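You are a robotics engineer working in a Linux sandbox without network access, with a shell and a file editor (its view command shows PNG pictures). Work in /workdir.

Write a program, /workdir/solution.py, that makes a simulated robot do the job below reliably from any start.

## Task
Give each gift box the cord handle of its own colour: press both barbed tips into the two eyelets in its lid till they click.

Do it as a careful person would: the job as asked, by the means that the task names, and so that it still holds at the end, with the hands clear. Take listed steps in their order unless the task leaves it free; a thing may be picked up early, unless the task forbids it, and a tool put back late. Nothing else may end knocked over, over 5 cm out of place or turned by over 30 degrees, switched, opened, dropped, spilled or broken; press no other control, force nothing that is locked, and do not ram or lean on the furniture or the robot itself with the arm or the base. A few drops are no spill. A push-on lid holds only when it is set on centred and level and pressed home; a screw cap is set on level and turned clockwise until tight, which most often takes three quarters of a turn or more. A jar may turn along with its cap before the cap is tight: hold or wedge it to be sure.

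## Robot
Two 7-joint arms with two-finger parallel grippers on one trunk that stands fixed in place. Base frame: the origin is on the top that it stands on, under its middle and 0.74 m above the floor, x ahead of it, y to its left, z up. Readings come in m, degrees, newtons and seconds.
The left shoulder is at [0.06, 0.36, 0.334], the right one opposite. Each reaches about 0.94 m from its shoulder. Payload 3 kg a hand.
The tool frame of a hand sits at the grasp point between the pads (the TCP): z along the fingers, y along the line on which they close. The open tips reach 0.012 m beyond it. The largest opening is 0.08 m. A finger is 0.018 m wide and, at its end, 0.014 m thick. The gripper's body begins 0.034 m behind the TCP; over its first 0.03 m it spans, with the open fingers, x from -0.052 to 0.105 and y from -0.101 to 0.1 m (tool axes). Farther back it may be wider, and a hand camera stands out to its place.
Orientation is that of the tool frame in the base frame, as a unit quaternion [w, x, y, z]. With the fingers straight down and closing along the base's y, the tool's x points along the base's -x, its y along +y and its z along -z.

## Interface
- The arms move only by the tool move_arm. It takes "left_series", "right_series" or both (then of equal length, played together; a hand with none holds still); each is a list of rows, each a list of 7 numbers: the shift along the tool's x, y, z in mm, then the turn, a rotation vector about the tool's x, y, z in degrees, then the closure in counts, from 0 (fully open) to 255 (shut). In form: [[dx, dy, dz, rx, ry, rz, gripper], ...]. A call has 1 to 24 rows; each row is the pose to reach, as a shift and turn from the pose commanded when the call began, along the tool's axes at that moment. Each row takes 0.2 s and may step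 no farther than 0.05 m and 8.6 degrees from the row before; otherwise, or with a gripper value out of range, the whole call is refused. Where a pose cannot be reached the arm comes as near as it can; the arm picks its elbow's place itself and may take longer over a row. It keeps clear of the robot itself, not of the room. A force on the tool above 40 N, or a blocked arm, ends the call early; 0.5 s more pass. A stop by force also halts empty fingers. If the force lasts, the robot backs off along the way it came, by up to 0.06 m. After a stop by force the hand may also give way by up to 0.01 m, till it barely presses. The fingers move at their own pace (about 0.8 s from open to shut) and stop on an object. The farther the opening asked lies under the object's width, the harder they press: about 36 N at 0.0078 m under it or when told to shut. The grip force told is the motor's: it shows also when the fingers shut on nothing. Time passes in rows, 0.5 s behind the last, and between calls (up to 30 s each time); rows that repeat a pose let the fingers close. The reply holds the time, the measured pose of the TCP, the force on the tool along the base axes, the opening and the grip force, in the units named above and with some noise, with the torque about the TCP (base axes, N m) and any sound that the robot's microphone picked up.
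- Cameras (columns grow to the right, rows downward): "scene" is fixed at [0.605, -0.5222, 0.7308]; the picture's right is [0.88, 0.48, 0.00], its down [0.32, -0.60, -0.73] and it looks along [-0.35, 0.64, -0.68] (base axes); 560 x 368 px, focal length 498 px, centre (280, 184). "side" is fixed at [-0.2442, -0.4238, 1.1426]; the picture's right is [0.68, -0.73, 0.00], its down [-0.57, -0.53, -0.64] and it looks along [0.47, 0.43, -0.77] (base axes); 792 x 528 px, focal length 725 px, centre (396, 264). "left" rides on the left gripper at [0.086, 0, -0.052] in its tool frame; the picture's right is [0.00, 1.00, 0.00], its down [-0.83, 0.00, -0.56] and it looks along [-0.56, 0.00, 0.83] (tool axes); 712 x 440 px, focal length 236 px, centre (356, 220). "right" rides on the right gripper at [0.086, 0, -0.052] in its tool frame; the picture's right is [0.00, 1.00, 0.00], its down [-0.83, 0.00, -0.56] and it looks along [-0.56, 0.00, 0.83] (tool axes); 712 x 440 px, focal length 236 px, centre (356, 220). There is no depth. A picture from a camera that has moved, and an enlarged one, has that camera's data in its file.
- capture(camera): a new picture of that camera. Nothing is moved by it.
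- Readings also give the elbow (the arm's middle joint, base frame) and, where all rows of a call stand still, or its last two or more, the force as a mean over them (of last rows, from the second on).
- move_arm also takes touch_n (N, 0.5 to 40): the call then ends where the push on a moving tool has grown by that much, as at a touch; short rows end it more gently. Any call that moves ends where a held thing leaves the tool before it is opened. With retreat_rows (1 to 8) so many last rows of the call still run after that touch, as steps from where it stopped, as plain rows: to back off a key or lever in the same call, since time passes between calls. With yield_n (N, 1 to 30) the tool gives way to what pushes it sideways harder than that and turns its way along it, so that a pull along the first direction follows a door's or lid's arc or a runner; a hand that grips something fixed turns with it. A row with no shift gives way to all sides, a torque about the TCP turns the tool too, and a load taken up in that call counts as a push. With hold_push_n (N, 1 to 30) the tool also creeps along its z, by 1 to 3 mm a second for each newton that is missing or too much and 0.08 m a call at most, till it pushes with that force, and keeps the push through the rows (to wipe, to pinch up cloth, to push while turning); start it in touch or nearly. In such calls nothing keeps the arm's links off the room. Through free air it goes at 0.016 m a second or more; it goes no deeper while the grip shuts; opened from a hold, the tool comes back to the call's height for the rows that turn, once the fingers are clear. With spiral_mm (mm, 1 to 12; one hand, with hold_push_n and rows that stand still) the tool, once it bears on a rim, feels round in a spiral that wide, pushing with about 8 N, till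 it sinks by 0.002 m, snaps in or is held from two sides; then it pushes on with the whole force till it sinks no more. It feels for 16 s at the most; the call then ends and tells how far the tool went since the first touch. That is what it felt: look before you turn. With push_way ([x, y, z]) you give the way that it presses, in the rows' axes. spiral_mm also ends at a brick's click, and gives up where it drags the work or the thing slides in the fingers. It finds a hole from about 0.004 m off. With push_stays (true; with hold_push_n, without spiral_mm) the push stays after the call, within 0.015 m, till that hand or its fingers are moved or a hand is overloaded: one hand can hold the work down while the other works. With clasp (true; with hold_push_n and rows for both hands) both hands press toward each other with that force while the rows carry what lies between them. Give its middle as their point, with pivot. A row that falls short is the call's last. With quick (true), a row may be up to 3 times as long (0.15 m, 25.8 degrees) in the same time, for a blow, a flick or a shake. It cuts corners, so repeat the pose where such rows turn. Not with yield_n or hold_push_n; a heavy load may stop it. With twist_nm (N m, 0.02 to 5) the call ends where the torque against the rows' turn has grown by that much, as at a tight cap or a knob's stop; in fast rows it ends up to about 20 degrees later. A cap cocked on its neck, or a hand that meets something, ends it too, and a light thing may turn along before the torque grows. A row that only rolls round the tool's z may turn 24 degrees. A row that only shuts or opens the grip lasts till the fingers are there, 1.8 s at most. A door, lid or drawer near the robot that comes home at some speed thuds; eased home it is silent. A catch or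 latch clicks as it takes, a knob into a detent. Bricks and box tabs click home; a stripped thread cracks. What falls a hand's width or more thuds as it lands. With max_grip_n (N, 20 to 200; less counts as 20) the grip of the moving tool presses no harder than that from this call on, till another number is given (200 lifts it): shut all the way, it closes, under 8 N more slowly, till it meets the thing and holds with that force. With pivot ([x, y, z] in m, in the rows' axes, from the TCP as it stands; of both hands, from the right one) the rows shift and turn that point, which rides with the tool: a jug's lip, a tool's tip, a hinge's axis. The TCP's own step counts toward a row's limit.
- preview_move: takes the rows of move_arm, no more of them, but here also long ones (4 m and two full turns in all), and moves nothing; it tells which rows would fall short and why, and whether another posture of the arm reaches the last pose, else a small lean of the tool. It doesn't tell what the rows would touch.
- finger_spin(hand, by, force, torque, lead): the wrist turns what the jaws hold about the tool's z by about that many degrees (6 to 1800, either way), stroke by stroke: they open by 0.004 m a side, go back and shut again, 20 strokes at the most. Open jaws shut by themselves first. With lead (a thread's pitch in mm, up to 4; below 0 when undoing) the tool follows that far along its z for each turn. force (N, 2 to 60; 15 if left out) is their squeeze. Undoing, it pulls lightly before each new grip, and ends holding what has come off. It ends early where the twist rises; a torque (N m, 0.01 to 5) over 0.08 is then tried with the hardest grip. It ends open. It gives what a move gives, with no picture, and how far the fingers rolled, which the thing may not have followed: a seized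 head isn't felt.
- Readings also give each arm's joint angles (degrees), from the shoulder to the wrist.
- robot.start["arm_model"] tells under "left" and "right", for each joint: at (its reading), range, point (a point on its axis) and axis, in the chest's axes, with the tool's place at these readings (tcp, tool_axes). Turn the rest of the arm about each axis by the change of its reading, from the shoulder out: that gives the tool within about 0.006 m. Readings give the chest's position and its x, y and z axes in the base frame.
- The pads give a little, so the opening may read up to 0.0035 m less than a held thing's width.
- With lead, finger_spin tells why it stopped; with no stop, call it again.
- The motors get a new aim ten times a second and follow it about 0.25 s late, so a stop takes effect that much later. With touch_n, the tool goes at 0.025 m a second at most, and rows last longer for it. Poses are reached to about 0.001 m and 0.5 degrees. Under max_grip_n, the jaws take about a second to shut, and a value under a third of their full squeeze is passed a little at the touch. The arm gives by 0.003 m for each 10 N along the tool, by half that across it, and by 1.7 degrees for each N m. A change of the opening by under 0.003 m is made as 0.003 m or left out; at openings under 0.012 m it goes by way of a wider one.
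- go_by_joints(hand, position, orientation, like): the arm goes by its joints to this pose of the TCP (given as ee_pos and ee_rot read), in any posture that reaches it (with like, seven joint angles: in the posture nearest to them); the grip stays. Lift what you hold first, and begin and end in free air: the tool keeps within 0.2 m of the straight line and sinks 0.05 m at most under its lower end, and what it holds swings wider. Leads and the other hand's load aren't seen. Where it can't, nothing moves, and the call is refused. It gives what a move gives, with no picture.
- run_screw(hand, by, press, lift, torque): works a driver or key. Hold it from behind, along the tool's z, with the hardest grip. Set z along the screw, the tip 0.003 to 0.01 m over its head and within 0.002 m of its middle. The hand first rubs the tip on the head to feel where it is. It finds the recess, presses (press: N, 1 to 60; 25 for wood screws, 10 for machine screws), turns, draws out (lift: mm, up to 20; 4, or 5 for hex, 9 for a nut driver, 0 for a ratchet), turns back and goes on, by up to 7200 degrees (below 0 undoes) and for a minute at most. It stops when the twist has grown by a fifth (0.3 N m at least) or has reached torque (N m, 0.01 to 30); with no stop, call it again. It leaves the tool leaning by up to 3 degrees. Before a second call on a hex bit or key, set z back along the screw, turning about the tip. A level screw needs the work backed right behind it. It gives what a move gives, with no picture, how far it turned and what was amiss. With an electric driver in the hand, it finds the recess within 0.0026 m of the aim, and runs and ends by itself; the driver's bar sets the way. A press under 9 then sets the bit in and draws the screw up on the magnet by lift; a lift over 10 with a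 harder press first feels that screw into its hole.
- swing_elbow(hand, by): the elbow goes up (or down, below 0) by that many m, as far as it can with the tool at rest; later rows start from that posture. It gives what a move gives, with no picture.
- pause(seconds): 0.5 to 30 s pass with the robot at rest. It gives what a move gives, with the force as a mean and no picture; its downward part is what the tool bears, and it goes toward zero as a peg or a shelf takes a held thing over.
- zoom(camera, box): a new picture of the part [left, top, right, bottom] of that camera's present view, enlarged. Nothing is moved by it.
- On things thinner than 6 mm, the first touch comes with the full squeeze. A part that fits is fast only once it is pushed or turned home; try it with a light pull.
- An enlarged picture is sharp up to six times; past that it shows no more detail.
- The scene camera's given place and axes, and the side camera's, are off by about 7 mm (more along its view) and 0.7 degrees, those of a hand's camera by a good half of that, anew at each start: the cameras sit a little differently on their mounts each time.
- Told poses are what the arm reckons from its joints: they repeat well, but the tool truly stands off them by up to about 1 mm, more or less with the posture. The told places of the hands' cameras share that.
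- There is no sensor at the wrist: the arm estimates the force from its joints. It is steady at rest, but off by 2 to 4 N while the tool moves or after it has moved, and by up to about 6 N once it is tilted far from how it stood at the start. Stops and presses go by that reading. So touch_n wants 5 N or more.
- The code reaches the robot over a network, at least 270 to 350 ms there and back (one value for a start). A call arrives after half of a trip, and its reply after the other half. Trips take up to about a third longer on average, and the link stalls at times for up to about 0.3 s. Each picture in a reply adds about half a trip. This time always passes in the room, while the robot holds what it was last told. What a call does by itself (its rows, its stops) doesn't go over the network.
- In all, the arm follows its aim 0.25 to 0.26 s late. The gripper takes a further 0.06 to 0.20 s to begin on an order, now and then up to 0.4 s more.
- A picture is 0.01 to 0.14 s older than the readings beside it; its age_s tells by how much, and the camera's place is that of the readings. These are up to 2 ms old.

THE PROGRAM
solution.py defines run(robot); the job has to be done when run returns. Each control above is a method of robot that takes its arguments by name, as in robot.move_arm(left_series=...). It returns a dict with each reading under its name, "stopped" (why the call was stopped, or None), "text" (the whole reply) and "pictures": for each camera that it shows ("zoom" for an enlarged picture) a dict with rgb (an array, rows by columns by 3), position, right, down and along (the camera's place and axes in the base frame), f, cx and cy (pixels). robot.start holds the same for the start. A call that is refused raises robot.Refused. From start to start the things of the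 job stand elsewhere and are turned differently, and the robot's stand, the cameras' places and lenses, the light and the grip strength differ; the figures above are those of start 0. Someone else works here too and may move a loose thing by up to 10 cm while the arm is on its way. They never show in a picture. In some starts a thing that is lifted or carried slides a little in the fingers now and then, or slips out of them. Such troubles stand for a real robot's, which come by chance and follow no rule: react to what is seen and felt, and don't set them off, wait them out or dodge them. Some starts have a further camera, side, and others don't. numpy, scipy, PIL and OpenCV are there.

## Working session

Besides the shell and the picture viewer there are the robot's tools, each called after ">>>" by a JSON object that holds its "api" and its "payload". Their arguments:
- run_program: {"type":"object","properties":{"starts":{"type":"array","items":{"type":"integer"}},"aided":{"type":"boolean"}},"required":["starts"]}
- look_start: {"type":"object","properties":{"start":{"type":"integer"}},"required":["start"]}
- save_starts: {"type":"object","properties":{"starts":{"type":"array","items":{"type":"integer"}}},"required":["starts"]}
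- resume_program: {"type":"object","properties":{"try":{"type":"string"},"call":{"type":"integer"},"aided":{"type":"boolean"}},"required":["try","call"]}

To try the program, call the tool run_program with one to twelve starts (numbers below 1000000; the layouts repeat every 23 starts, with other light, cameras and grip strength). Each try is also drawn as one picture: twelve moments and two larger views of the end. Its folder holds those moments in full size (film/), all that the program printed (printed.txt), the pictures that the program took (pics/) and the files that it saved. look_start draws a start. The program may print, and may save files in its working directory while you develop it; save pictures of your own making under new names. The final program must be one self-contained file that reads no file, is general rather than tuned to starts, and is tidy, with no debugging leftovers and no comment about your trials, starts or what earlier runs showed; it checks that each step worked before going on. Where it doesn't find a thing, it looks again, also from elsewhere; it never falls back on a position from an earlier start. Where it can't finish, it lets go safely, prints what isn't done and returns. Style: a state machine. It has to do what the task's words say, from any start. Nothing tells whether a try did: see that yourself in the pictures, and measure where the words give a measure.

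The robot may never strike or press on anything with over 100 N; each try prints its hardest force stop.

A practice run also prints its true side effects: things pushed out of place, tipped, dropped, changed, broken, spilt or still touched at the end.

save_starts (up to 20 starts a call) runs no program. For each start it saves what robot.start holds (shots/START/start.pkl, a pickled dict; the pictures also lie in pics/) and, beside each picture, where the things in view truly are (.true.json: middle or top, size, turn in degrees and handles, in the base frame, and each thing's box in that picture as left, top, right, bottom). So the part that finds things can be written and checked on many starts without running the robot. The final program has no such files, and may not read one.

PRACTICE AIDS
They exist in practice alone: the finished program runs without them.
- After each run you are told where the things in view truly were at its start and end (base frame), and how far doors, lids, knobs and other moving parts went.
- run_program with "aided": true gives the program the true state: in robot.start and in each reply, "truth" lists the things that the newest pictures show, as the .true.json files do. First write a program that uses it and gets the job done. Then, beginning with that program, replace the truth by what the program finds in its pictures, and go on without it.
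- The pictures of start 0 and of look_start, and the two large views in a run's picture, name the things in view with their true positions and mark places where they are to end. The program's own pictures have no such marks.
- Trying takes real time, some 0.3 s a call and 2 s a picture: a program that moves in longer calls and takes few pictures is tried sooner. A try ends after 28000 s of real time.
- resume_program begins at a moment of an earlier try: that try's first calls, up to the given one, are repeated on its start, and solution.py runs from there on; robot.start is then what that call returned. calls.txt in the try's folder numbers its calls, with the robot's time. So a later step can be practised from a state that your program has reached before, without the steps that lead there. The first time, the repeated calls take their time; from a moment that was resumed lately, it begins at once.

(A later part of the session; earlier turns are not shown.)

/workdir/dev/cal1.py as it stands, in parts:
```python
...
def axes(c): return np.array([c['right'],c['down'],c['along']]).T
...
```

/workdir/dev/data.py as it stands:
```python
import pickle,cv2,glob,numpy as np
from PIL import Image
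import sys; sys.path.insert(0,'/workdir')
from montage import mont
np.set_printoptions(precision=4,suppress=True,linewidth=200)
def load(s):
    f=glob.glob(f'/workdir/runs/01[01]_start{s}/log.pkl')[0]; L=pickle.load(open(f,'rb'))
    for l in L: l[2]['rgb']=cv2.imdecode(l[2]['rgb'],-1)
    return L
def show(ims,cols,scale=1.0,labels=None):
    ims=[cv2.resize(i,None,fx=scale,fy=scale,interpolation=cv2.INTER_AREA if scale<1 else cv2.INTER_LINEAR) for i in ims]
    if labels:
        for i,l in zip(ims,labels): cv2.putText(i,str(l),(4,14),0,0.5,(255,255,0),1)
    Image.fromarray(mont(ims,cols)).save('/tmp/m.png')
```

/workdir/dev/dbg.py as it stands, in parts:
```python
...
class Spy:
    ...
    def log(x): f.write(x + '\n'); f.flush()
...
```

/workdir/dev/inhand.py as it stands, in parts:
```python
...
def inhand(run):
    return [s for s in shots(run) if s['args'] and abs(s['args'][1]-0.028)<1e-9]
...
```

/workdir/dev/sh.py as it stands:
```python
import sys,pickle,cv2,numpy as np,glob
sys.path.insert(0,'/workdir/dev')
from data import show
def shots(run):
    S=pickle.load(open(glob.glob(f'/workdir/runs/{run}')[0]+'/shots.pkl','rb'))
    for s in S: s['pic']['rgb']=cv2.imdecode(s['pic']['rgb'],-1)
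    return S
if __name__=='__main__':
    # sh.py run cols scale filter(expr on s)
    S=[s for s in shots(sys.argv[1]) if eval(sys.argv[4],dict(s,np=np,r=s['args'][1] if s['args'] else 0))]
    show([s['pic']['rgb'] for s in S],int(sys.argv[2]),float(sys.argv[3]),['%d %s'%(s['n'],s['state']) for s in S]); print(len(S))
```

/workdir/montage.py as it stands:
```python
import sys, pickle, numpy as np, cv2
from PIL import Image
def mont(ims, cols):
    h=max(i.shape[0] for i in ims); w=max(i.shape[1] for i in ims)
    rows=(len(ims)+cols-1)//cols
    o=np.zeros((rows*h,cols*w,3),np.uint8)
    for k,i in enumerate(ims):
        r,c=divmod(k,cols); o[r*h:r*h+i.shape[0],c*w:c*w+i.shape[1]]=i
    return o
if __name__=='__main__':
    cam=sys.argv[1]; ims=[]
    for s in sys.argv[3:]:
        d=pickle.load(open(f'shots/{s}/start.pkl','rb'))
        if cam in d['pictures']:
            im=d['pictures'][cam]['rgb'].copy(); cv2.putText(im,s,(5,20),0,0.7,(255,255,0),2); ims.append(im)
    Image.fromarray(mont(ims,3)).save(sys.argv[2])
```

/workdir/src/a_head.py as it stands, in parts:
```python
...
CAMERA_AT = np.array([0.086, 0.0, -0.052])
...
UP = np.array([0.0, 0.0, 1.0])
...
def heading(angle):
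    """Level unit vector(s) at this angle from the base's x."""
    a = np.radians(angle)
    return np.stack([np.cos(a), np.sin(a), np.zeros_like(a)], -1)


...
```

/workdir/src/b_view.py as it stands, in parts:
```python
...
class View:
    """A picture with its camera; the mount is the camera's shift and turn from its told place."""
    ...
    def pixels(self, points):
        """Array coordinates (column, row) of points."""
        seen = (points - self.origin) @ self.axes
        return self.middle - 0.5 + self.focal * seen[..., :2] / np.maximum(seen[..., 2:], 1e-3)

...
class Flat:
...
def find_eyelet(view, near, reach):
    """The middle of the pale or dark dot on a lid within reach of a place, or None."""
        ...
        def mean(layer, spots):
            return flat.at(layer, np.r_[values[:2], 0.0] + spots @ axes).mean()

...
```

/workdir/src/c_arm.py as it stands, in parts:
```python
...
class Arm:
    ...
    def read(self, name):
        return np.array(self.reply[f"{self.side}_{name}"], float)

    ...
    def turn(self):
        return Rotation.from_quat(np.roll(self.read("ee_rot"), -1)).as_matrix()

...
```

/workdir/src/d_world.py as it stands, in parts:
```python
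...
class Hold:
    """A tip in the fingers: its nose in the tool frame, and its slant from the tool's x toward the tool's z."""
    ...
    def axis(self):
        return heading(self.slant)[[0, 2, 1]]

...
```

View /tmp/m.png

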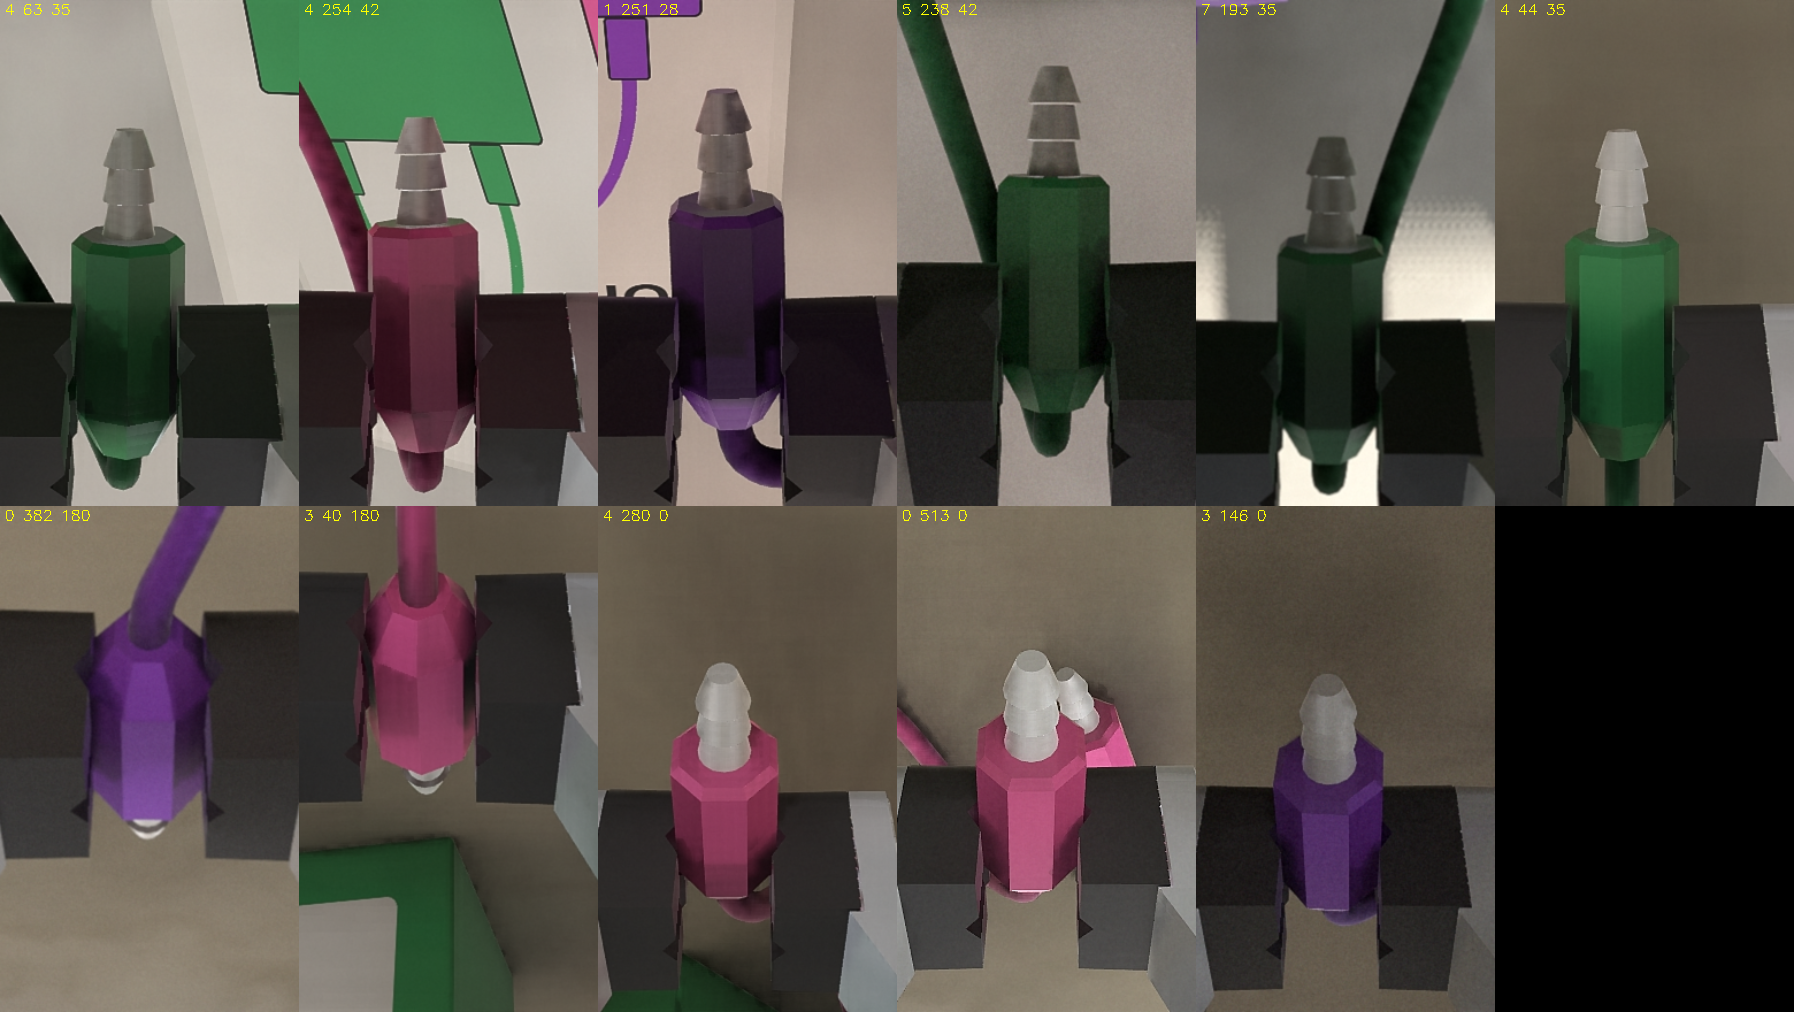

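```bash
cd /workdir && cat > dev/w1.py <<'E'
import sys,time,pickle; sys.path.insert(0,'/workdir/dev')
from data import *
for f in('a_head','b_view','c_arm','d_world'): exec(open(f'/workdir/src/{f}.py').read())
PROFILE=np.array([(0,0),(0,1.55),(4,2.8),(4,2.3),(8,2.8),(8,2.3),(12,2.8),(12,5.0),(13,6.0),(31.3,6.0),(36,3.3),(36,0)])/1000
def wireframe(P):
    """points, tangents, normals of both faces, only-silhouette flag; x along the axis from the nose"""
    out=[]
    def radial(a): return heading(a)[[2,0,1]]
    X=np.array([1.,0,0])
    def normal(k,a):
        ds,dr=P[k+1]-P[k]; n=ds*radial(a)+dr*X; return n/np.linalg.norm(n)
    def corner(k,a): return -P[k,0]*X+P[k,1]*radial(a)/np.cos(np.pi/8)
    for a in np.arange(0,360,45.):
        for k in range(1,len(P)-1):
            edges=[(corner(k,a-22.5),corner(k,a+22.5),normal(k-1,a),normal(k,a),False)]
            if P[k+1,0]>P[k,0]: edges.append((corner(k,a+22.5),corner(k+1,a+22.5),normal(k,a),normal(k,a+45),P[k,0]<0.0119))
            for p,q,n1,n2,sil in edges:
                n=int(np.linalg.norm(q-p)/0.0016)+1
                out+=[np.r_[p+(q-p)*(i+.5)/n,(q-p)/np.linalg.norm(q-p),n1,n2,sil] for i in range(n)]
    return np.array(out)
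class Edges:
    def __init__(s,view,sigma):
        s.view=view
        im=cv2.GaussianBlur(np.sqrt(view.rgb.astype(np.float32)+4),(0,0),sigma)
        gy,gx=np.gradient(im,axis=(0,1))
        g=((gx+1j*gy)**2).sum(-1); mag=np.sqrt(np.abs(g)).astype(np.float32)
        loc=cv2.dilate(mag,np.ones((int(2*sigma)*2+1,)*2,np.uint8))
        s.layer=(g/(mag+1e-6)/(loc+0.08/sigma)).astype(np.complex64)
        s.layer=np.dstack([s.layer.real,s.layer.imag])
    def score(s,W,nose,axes):
        # nose (n,3), axes (n,3,3) columns
        T=axes.transpose(0,2,1)
        pts=nose[:,None]+W[:,:3]@T
        eye=((s.view.origin-nose)[:,None]@axes)-W[:,:3]
        f1,f2=(eye*W[:,6:9]).sum(-1)>0,(eye*W[:,9:12]).sum(-1)>0
        w=np.where(W[:,12]>0,f1^f2,f1|f2)
        px=s.view.pixels(pts); d=s.view.pixels(pts+1e-4*W[:,3:6]@T)-px
        t=(d[...,0]+1j*d[...,1]); t=-(t/np.abs(t))**2
        px=px.astype(np.float32)
        g=cv2.remap(s.layer,px[...,0],px[...,1],cv2.INTER_LINEAR)
        v=g[...,0]*t.real+g[...,1]*t.imag
        return (w*np.maximum(v,0)).sum(1)/w.sum(1)
def poses(V,place,turn):
    # V: (n,4) mid x,y,z, slant
    a=heading(V[:,3])[:,[0,2,1]]; y=np.tile([0,1.,0],(len(V),1))
    ax=turn@np.stack([a,y,np.cross(a,y)],-1)
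    return place+(V[:,:3]+0.018*a)@turn.T,ax
def fit(s,hold,W,wide=True):
    view=View(s['pic'],s['mount']); pl,tu=s['place'],s['turn']
    mid=hold.nose-0.018*hold.axis; ray=mid-CAMERA_AT; ray/=np.linalg.norm(ray); up=np.cross(ray,[0,1.,0])
    B=np.array([np.r_[up,0]/1000,np.r_[ray,0]/1000,[0,0,0,1],[0,.001,0,0]]); v=np.r_[mid,hold.slant]
    for sig,spans,steps in((2.5,(10,6,24,0.6),(0.5,3,6,0.6)),(1.3,(0.6,3,6,0.45),(0.15,1,2,0.15)),(1.3,(0.12,1,2,0.1),(0.04,0.25,0.5,0.05)))[0 if wide else 1:]:
        E=Edges(view,sig)
        G=np.array(list(product(*[np.arange(-a,a+b/2,b) for a,b in zip(spans,steps)])))
        V=v+G@B; sc=E.score(W,*poses(V,pl,tu)); v=V[sc.argmax()]
    a=heading(v[3])[[0,2,1]]
    return Hold(v[:3]+0.018*a,v[3]),sc.max()
D=pickle.load(open('/tmp/inhand.pkl','rb'))
F=[s for s in D if 26<s['hold'][1]<60]
if __name__=='__main__':
    W=wireframe(PROFILE); print(len(W),len(F))
    rng=np.random.default_rng(0); R=[]; ims=[]
    for s in F[::int(sys.argv[1])]:
        h0=Hold(*s['hold']); t0=time.time()
        pr=Hold(h0.nose+rng.uniform(-1,1,3)*[.005,0,.005],h0.slant+rng.uniform(-12,12))
        h,sc=fit(s,pr,W)
        n=np.array([-h0.axis[2],0,h0.axis[0]]); tn=s['true'][0]/1000+0.018*heading(s['true'][1])[[0,2,1]]
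        r=[(h.nose-h0.nose)@h0.axis*1000,(h.nose-h0.nose)@n*1000,h.nose[1]*1000,h.slant-h0.slant,(h.nose-tn)@h0.axis*1000,(h.nose-tn)@n*1000,h.slant-s['true'][1],sc]; R.append(r)
        print(s['run'][-1],s['n'],s['state'][:5],np.round(r,2),round(time.time()-t0,1))
        im=cv2.resize(s['pic']['rgb'],None,fx=2,fy=2); no,ax=poses(np.r_[h.nose-0.018*h.axis,h.slant][None],s['place'],s['turn']); view=View(s['pic'],s['mount'])
        eye=(view.origin-no[0])@ax[0]-W[:,:3]; f1,f2=(eye*W[:,6:9]).sum(-1)>0,(eye*W[:,9:12]).sum(-1)>0; w=np.where(W[:,12]>0,f1^f2,f1|f2)
        for p in view.pixels(no[0]+W[w,:3]@ax[0].T): cv2.circle(im,tuple(np.round(p*2+.5).astype(int)),1,(255,255,0),-1)
        ims.append(im[60:860,560:864])
    print(np.median(R,0),np.std(R,0)); show(ims[:12],6)
E
python dev/w1.py 6
```

```text
400 121
4 44 grasp [ 0.85 -0.29 -0.3  -0.6   1.17  0.44 -0.6   0.32] 0.9
4 88 grasp [-0.45  1.53 -1.1   1.51 -1.62  1.31  1.26  0.47] 0.7
4 136 locat [ 0.02 -0.88 -0.6  -2.43  1.67 -1.27 -2.43  0.34] 0.7
4 240 grasp [-0.02 -0.35 -1.1  -0.28 -0.43  0.02 -0.53  0.41] 0.8
4 311 locat [ 2.41  0.58 -0.1  -0.86  0.88  0.13 -0.61  0.55] 0.7
0 142 locat [ 0.28  0.32 -0.4  -1.47  0.04  0.43 -1.47  0.34] 0.8
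1 241 grasp [ 0.74  0.4  -0.05 -0.46  0.73 -0.28 -0.46  0.42] 0.8
2 125 grasp [ 1.82 -4.54 -0.    0.83  0.99 -4.57  0.83  0.33] 0.8
2 144 locat [ 1.16 -0.86 -0.75 -2.55  0.18 -0.96 -2.55  0.33] 0.8
2 284 grasp [ 0.77 -2.51  0.5  -1.91  0.73 -2.01 -1.91  0.37] 0.7
3 67 locat [-2.37  8.96  0.5   8.11 -3.94  9.35  8.11  0.29] 0.7
3 322 grasp [ -0.44 -10.38  -0.95 -17.54  -1.01 -10.38 -17.54   0.27] 0.8
5 225 grasp [ 0.12 10.04 -1.05 -1.76 -1.72 10.06 -1.51  0.29] 0.7
5 381 carry [-0.26  0.21  0.25  1.11  0.33  0.73  1.11  0.45] 0.7
6 42 carry [ -4.51   6.67   0.45 -11.75  -5.68   8.06 -12.     0.25] 0.8
6 105 aim [-0.88  0.23  1.15 -2.07 -0.1  -0.17 -3.07  0.46] 0.7
7 55 aim [ 2.46 -0.63 -1.15 -0.39  0.19  0.06 -1.39  0.35] 0.7
7 242 carry [ 0.11  0.01  0.65 -1.25  0.19 -0.29 -1.25  0.58] 0.8
8 73 aim [ 1.72  1.99 -0.15  2.21  0.09  2.36  2.96  0.42] 0.7
8 372 carry [ 0.28  0.06  0.2   2.04  1.06 -0.99 -0.96  0.57] 0.7
8 506 carry [ 0.43  0.39 -0.8  -1.64  0.57  0.18 -2.64  0.42] 0.7
[ 0.2802  0.2059 -0.15   -0.8555  0.1922  0.0584 -1.2483  0.3698] [1.5142 4.162  0.6564 4.9282 1.7138 4.3155 4.9202 0.0937]
```

View /tmp/m.png

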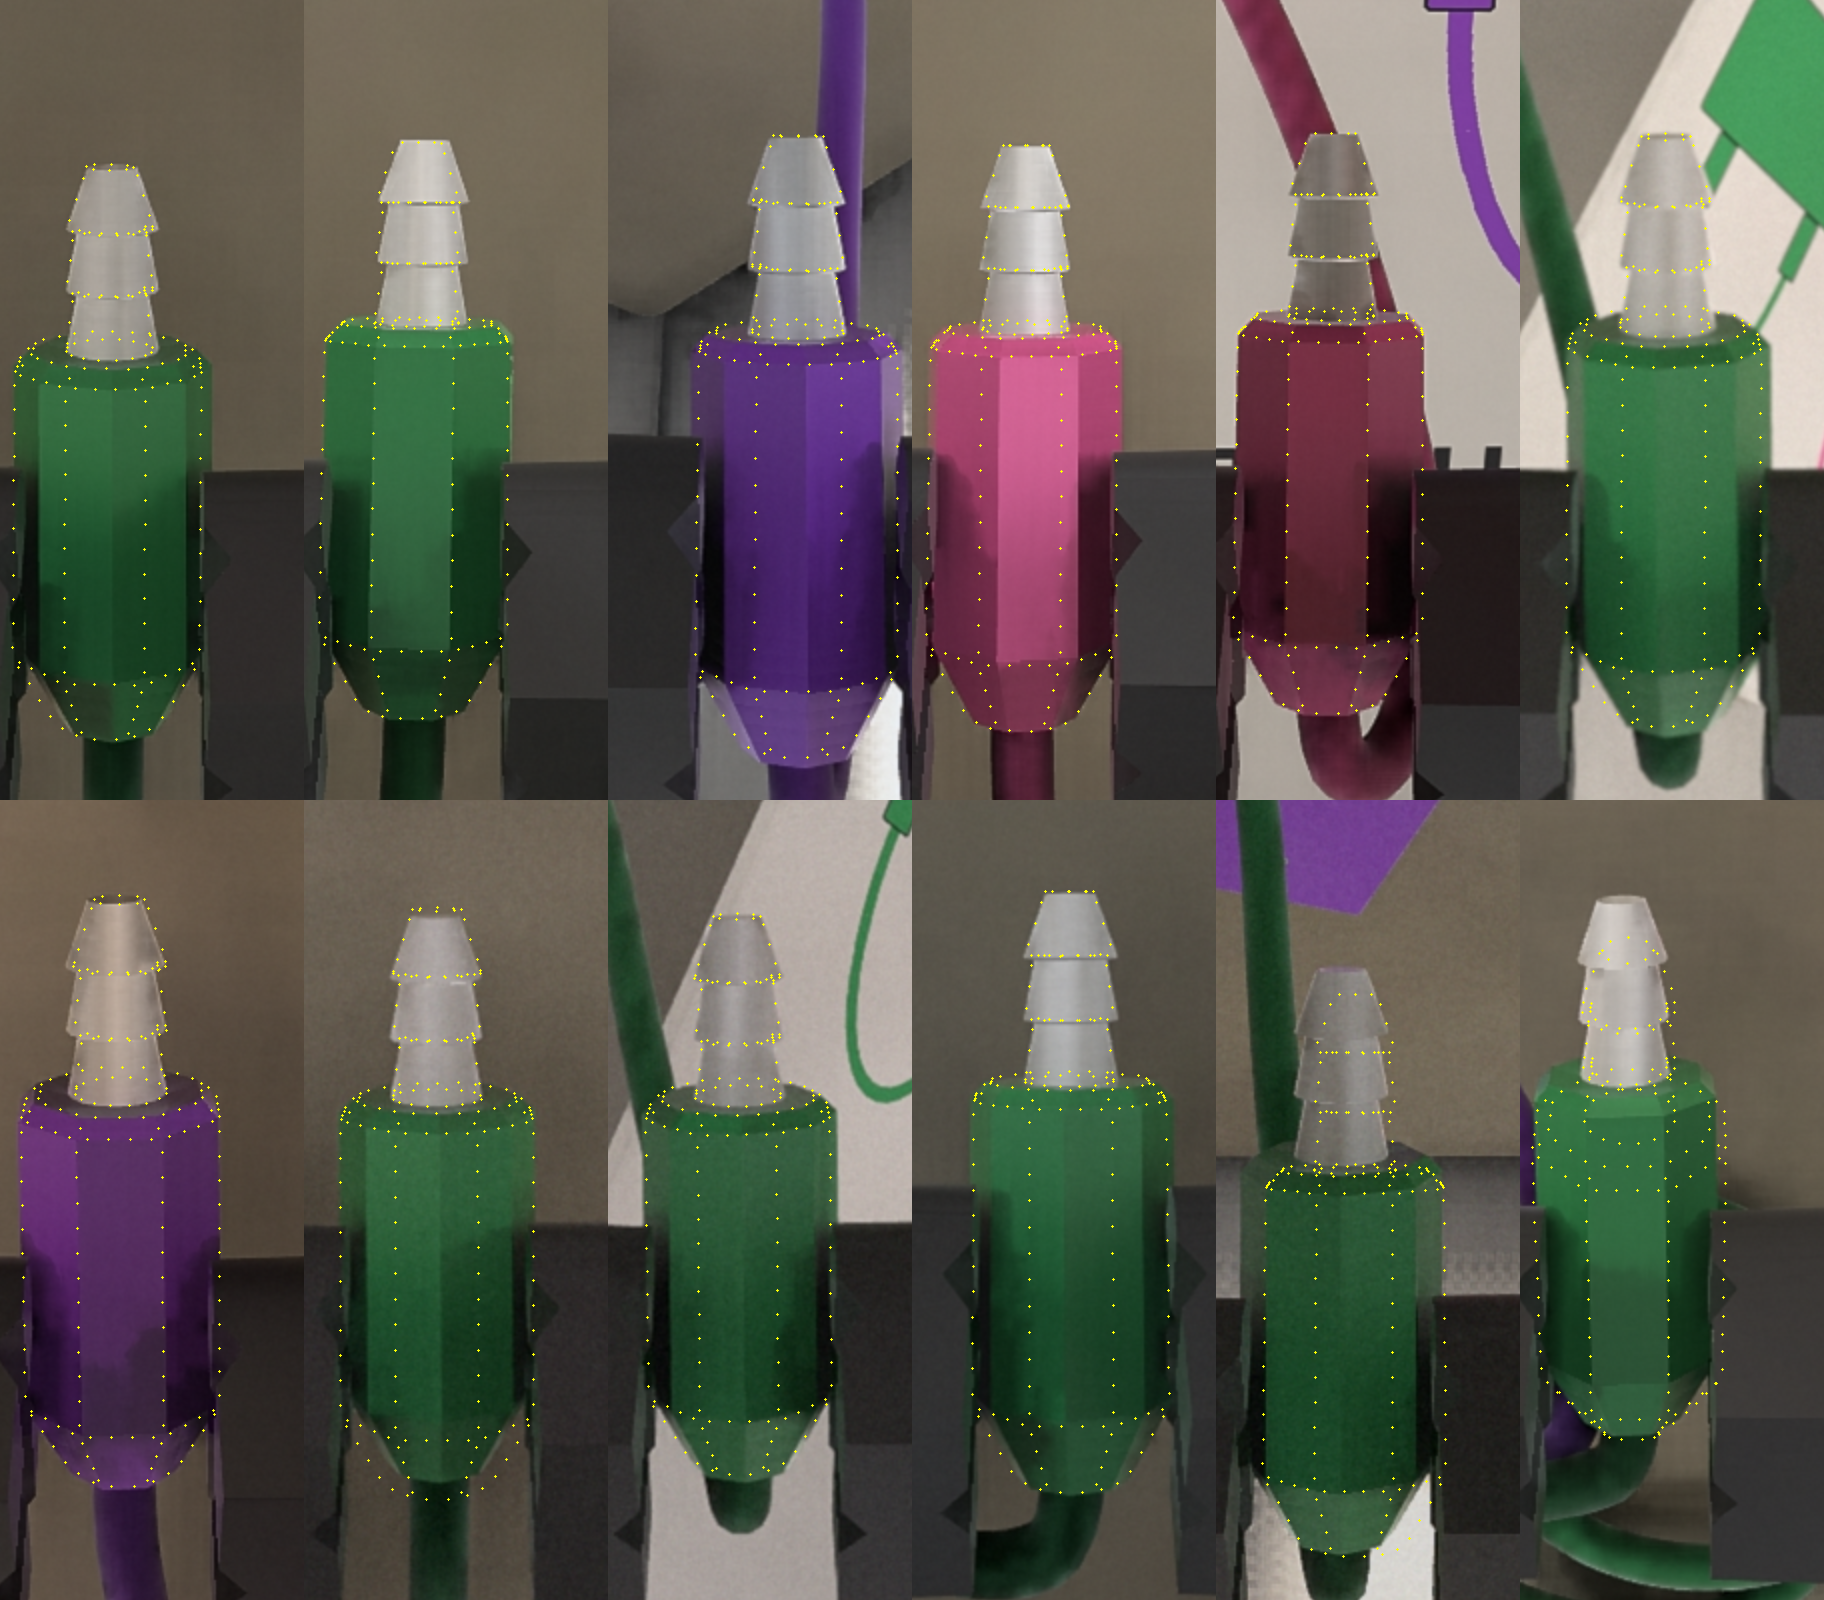

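```bash
cd /workdir && cat > dev/w2.py <<'E'
import sys; sys.path.insert(0,'/workdir/dev')
from w1 import *
def poses(V,place,turn):
    a=heading(V[:,3])[:,[0,2,1]]; y=np.tile([0,1.,0],(len(V),1)); z=np.cross(a,y)
    c,s=np.cos(np.radians(V[:,4:5])),np.sin(np.radians(V[:,4:5]))
    return place+(V[:,:3]+0.018*a)@turn.T,turn@np.stack([a,c*y+s*z,c*z-s*y],-1)
def basis(mid):
    ray=mid-CAMERA_AT; ray/=np.linalg.norm(ray); up=np.cross(ray,[0,1.,0])
    return np.array([np.r_[up,0,0]/1000,np.r_[ray,0,0]/1000,[0,0,0,1,0],[0,.001,0,0,0],[0,0,0,0,1]])
def grid(spans,steps): return np.array(list(product(*[np.arange(-a,a+b/2,b) for a,b in zip(spans,steps)])))
def prof(p): return np.array([(0,0),(0,p[0]),(p[1],p[2]),(p[1],p[3]),(p[4],p[2]),(p[4],p[3]),(p[5],p[2]),(p[5],p[6]),(p[7],p[8]),(p[9],p[8]),(p[10],p[11]),(p[10],0)])/1000
if __name__=='__main__':
    p=np.array([1.55,4,2.9,2.3,8,12,5,13,6,31.3,36,2.8]); S=F[::3]; st=[]
    W=wireframe(prof(p))
    for s in S:
        h=Hold(*s['hold']); mid=h.nose-0.018*h.axis; B=basis(mid); view=View(s['pic'],s['mount']); E=Edges(view,2.0)
        V=np.r_[mid,h.slant,0]+grid((3,0,0,1.5,22.5),(.25,1,1,.25,7.5))@B; sc=E.score(W,*poses(V,s['place'],s['turn'])); v=V[sc.argmax()]
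        st.append([s,Edges(view,1.2),v,B[[0,3,4]]])
    def total(p): W=wireframe(prof(p)); return np.mean([E.score(W,*poses(v[None],s['place'],s['turn']))[0] for s,E,v,B in st])
    for it in range(3):
        W=wireframe(prof(p))
        for x in st:
            s,E,v,B=x; V=v+grid((.3,.3,6),(.05,.05,2))@B; x[2]=V[E.score(W,*poses(V,s['place'],s['turn'])).argmax()]
        for k in range(12):
            if k==5: continue
            c=[p+np.eye(12)[k]*d for d in np.arange(-.3,.31,.05)]; p=max(c,key=total)
        print(p,total(p))
    print(np.round([x[2][4] for x in st]),np.round([x[2][1]*1000 for x in st],1),np.round([x[0]['width']*1000 for x in st],1))
E
python dev/w2.py
```

```text
[ 1.55  4.    2.9   2.25  8.   12.    5.15 13.    6.   31.15 36.3   3.  ] 0.4930092950684722
[ 1.55  4.    2.9   2.2   8.   12.    5.15 13.    6.   31.1  36.2   3.05] 0.49739717902392644
[ 1.55  4.    2.9   2.2   8.   12.    5.15 13.    6.   31.05 36.15  3.1 ] 0.4978649268995073
[-20.  24.  -4.  -2. -17.  12.  12.  13.   0.  17.  17.  -4.   4.   4. -20.  24.  24.  -2.  17.  17. -22. -22.   4.  20.   0.   0.  -6.   0.  22.   0.  -2. -22.  24.  -2.   0.  10.  10.   0.   2.
   0.   0.] [-0.1 -0.8 -0.8  0.6 -0.7  0.1 -1.2  0.2 -0.1  0.5 -0.2 -1.4 -0.3  0.6 -0.1  0.2 -0.7 -0.2  0.7  0.9 -0.4 -0.2 -1.5 -0.8 -1.6  1.4  0.8  1.1  1.2  1.3  1.5 -1.2 -1.5  0.3  0.6  0.6 -0.5 -1.2 -0.
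  0.1 -0.9] [11.6 11.6 10.9 10.9 11.6 11.2 11.2 10.9 10.5 11.4 11.4 10.9 10.9 10.9 11.5 11.5 11.5 11.2 11.8 11.8 11.8 11.8 11.  11.5 10.7 10.7 11.1 11.1 11.6 11.2 11.2 11.2 11.2 10.8 11.2 11.4 11.4 10.9 11.2
 11.2 11.2]
```

```bash
cd /workdir && cat > dev/w3.py <<'E'
import sys; sys.path.insert(0,'/workdir/dev')
from w2 import *
W=wireframe(prof([1.55,4,2.9,2.2,8,12,5.15,13,6,31.1,36.15,3.05]))
def fit(s,hold):
    view=View(s['pic'],s['mount']); pl,tu=s['place'],s['turn']
    mid=hold.nose-0.018*hold.axis; B=basis(mid); v=np.r_[mid,hold.slant,0]
    E=Edges(view,3.0); V=v+grid((10,6,24,1.5,11.25),(0.625,6,12,0.75,22.5))@B+[0,0,0,0,11.25]; sc=E.score(W[::2],*poses(V,pl,tu))
    V=V[np.argsort(-sc)[:12]]
    moves=grid((1,)*5,(1,)*5); moves=moves[np.abs(moves).sum(1)<=2]
    for sig,step,n,keep in((3.0,(.3,3,6,.3,8),3,6),(1.8,(.15,1.5,3,.15,5),4,3),(1.2,(.06,.5,1,.06,3),6,1)):
        E=Edges(view,sig)
        for _ in range(n):
            C=V[:,None]+(moves*step)@B; sc=E.score(W,*poses(C.reshape(-1,5),pl,tu)).reshape(len(V),-1); V=C[np.arange(len(V)),sc.argmax(1)]; sc=sc.max(1)
        V=V[np.argsort(-sc)[:keep]]
    v=V[0]; return Hold(v[:3]+0.018*heading(v[3])[[0,2,1]],v[3]),sc.max()
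if __name__=='__main__':
    rng=np.random.default_rng(0); R=[]
    for s in F[::int(sys.argv[1])]:
        h0=Hold(*s['hold']); t0=time.time()
        pr=Hold(h0.nose+rng.uniform(-1,1,3)*[.005,0,.005],h0.slant+rng.uniform(-12,12))
        h,sc=fit(s,pr)
        n=np.array([-h0.axis[2],0,h0.axis[0]]); tn=s['true'][0]/1000+0.018*heading(s['true'][1])[[0,2,1]]
        r=[(h.nose-h0.nose)@h0.axis*1000,(h.nose-h0.nose)@n*1000,h.nose[1]*1000,h.slant-h0.slant,(h.nose-tn)@h0.axis*1000,(h.nose-tn)@n*1000,h.slant-s['true'][1],sc]; R.append(r)
        if abs(r[5])>1.6 or abs(r[6])>3.5 or sc<0.36: print(s['run'][-1],s['n'],s['state'][:5],np.round(r,2),round(time.time()-t0,1))
    R=np.array(R); print(len(R),np.median(R,0),np.std(R,0),1.48*np.median(np.abs(R-np.median(R,0)),0),sep='\n')
E
python dev/w3.py 1
```

```text
4 88 grasp [-0.9   3.37 -1.14  3.54 -2.07  3.15  3.29  0.47] 0.4
0 146 aim [ 0.07  1.01 -0.12  0.42  0.01  1.82  1.17  0.52] 0.5
1 133 aim [ 1.31 -2.44  1.08 -0.51  0.07 -2.34  0.24  0.51] 0.5
5 101 locat [ 0.88 -2.09  0.21 -0.57  0.48 -2.05 -0.57  0.51] 0.4
5 104 carry [ 1.14 -2.44  0.15 -0.58  1.25 -1.92 -0.58  0.51] 0.4
5 227 carry [ 0.69  1.83 -1.44  2.07 -1.67  1.75  2.32  0.49] 0.4
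5 238 aim [ 0.91 -1.72  1.35 -0.92  0.1  -2.77 -1.67  0.59] 0.5
5 381 carry [-0.76  2.29  0.54  3.06 -0.17  2.81  3.06  0.46] 0.4
6 101 locat [-0.89  2.27  1.26  1.73 -0.54  1.81  2.73  0.48] 0.5
7 189 locat [-0.6   1.96  0.15  0.52 -0.7   1.6   0.52  0.48] 0.4
7 193 aim [-0.36  1.8   0.3   0.12 -0.5   1.7   0.87  0.54] 0.4
8 370 grasp [ 0.36 -0.    0.3   2.52  0.63  0.64  5.52  0.55] 0.4
121
[ 0.3557 -0.0792 -0.03   -0.2592  0.1355  0.0015 -0.2477  0.509 ]
[0.7926 0.9175 0.7365 0.9775 0.762  0.9489 1.1699 0.041 ]
[0.7343 0.7595 0.7992 0.6877 0.6252 0.9035 0.9537 0.0366]
```

```bash
cd /workdir && cat > dev/press.py <<'E'
import sys,re,glob,numpy as np
for run in sys.argv[1:]:
    L=open(f'/workdir/runs/{run}/log.txt').read().split('\n'); on=False
    for l in L:
        if not l.startswith(' '):
            if on: print(run[-8:],' '.join(o))
            on=l.startswith('press'); o=[]; continue
        m=re.search(r'move_arm . n(\d+) \[([^\]]*)\] -> \[([^\]]*)\] F \[([^\]]*)\]',l)
        if on and m:
            p=np.array(m[3].split(),float); F=np.array(m[4].split(),float)
            o.append('%.1f/%.0f%s%s'%(p[2]*1000,F[2],'*' if 'snap' in l else '','!' if 'STOP' in l else ''))
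E
python dev/press.py 012_start4 013_start0 013_start1 013_start3 013_start5 013_start6 013_start7 013_start8 | cut -c1-260
```

```text
2_start4 95.5/1 89.3/2 87.9/5 85.0/7 83.9/11 82.9/16 78.6/13* 78.7/5
2_start4 95.7/1 90.2/2 88.6/5 85.9/7 85.1/11 84.2/15 80.1/13* 80.2/4
2_start4 94.7/4 87.9/5 86.3/9 83.8/7 82.6/12 81.6/17 77.4/14* 77.5/6
2_start4 95.4/3 89.5/4 87.4/7 84.9/8 83.6/14 79.6/10* 79.6/3
2_start4 95.0/1 89.2/4 87.7/7 85.5/9 84.3/14 79.7/9* 79.7/3
2_start4 95.9/0 90.3/4 87.4/6 86.4/10 85.4/14 81.1/12* 81.1/5
3_start0 96.3/1 89.7/3 87.6/7 84.9/9 83.8/15 79.9/11* 79.9/5
3_start1 95.2/2 89.0/7 85.9/5 84.8/11 83.4/17 79.7/13* 79.7/5
3_start1 97.2/3 90.5/4 88.5/7 86.2/10 84.6/15 80.3/13* 80.3/11
3_start5 96.6/0 90.1/3 88.5/5 85.9/8 84.9/12 80.6/8* 80.6/3
3_start6 95.0/-0 89.4/5 86.6/6 85.3/12 84.4/18 79.6/12* 79.6/4
3_start6 95.1/2 88.8/3 87.3/6 84.3/7 83.3/11 82.2/16 78.0/9* 77.9/4
3_start7 95.9/3 90.3/5 87.7/6 86.6/12 82.9/10* 82.9/5
3_start7 96.0/-0 89.3/2 87.9/4 85.5/6 83.7/14 79.8/7* 79.8/3
3_start7 95.2/-1 88.3/2 86.4/5 83.6/8 82.4/12 77.9/8* 77.9/6
3_start8 94.7/1 89.5/3 86.6/5 85.3/10 82.0/8 80.6/12* 80.7/0
3_start8 95.2/0 89.4/4 86.8/4 85.6/9 85.1/16 84.0/21 82.8/27 81.5/32 74.3/21* 74.6/4
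```

```bash
cd /workdir && python - <<'E'
import sys; sys.path.insert(0,'dev')
from sh import *
for f in('a_head','b_view','c_arm','d_world'): exec(open(f'/workdir/src/{f}.py').read())
ims=[];lab=[]
for run in ['012_start4']+['013_start%d'%k for k in (0,1,2,3,5,6,7,8)]:
    for s in shots(run):
        if s['args'] and ((s['state']=='aim' and s['args'][1]==0.02)):
            v=View(s['pic'],s['mount']); e=find_eyelet(v,s['args'][0],0.008)
            ims.append(s['pic']['rgb']); lab.append('%s %d %s'%(run[-1],s['n'],None if e is None else ((e-s['args'][0])@np.c_[s['turn'][:,1],np.cross(s['turn'][:,1],UP)]*1000).round(1)))
for run in ['013_start%d'%k for k in (2,3,7)]:
    S=shots(run)
    for s,t in zip(S,S[1:]):
        if s['args'] and s['state']=='locate_eyelet' and s['args'][1]==0.06 and t['state']!='aim': ims.append(s['pic']['rgb']); lab.append('L %s %d'%(run[-1],s['n']))
show(ims,5,0.48,lab)
E
```

```text
(no output)
```

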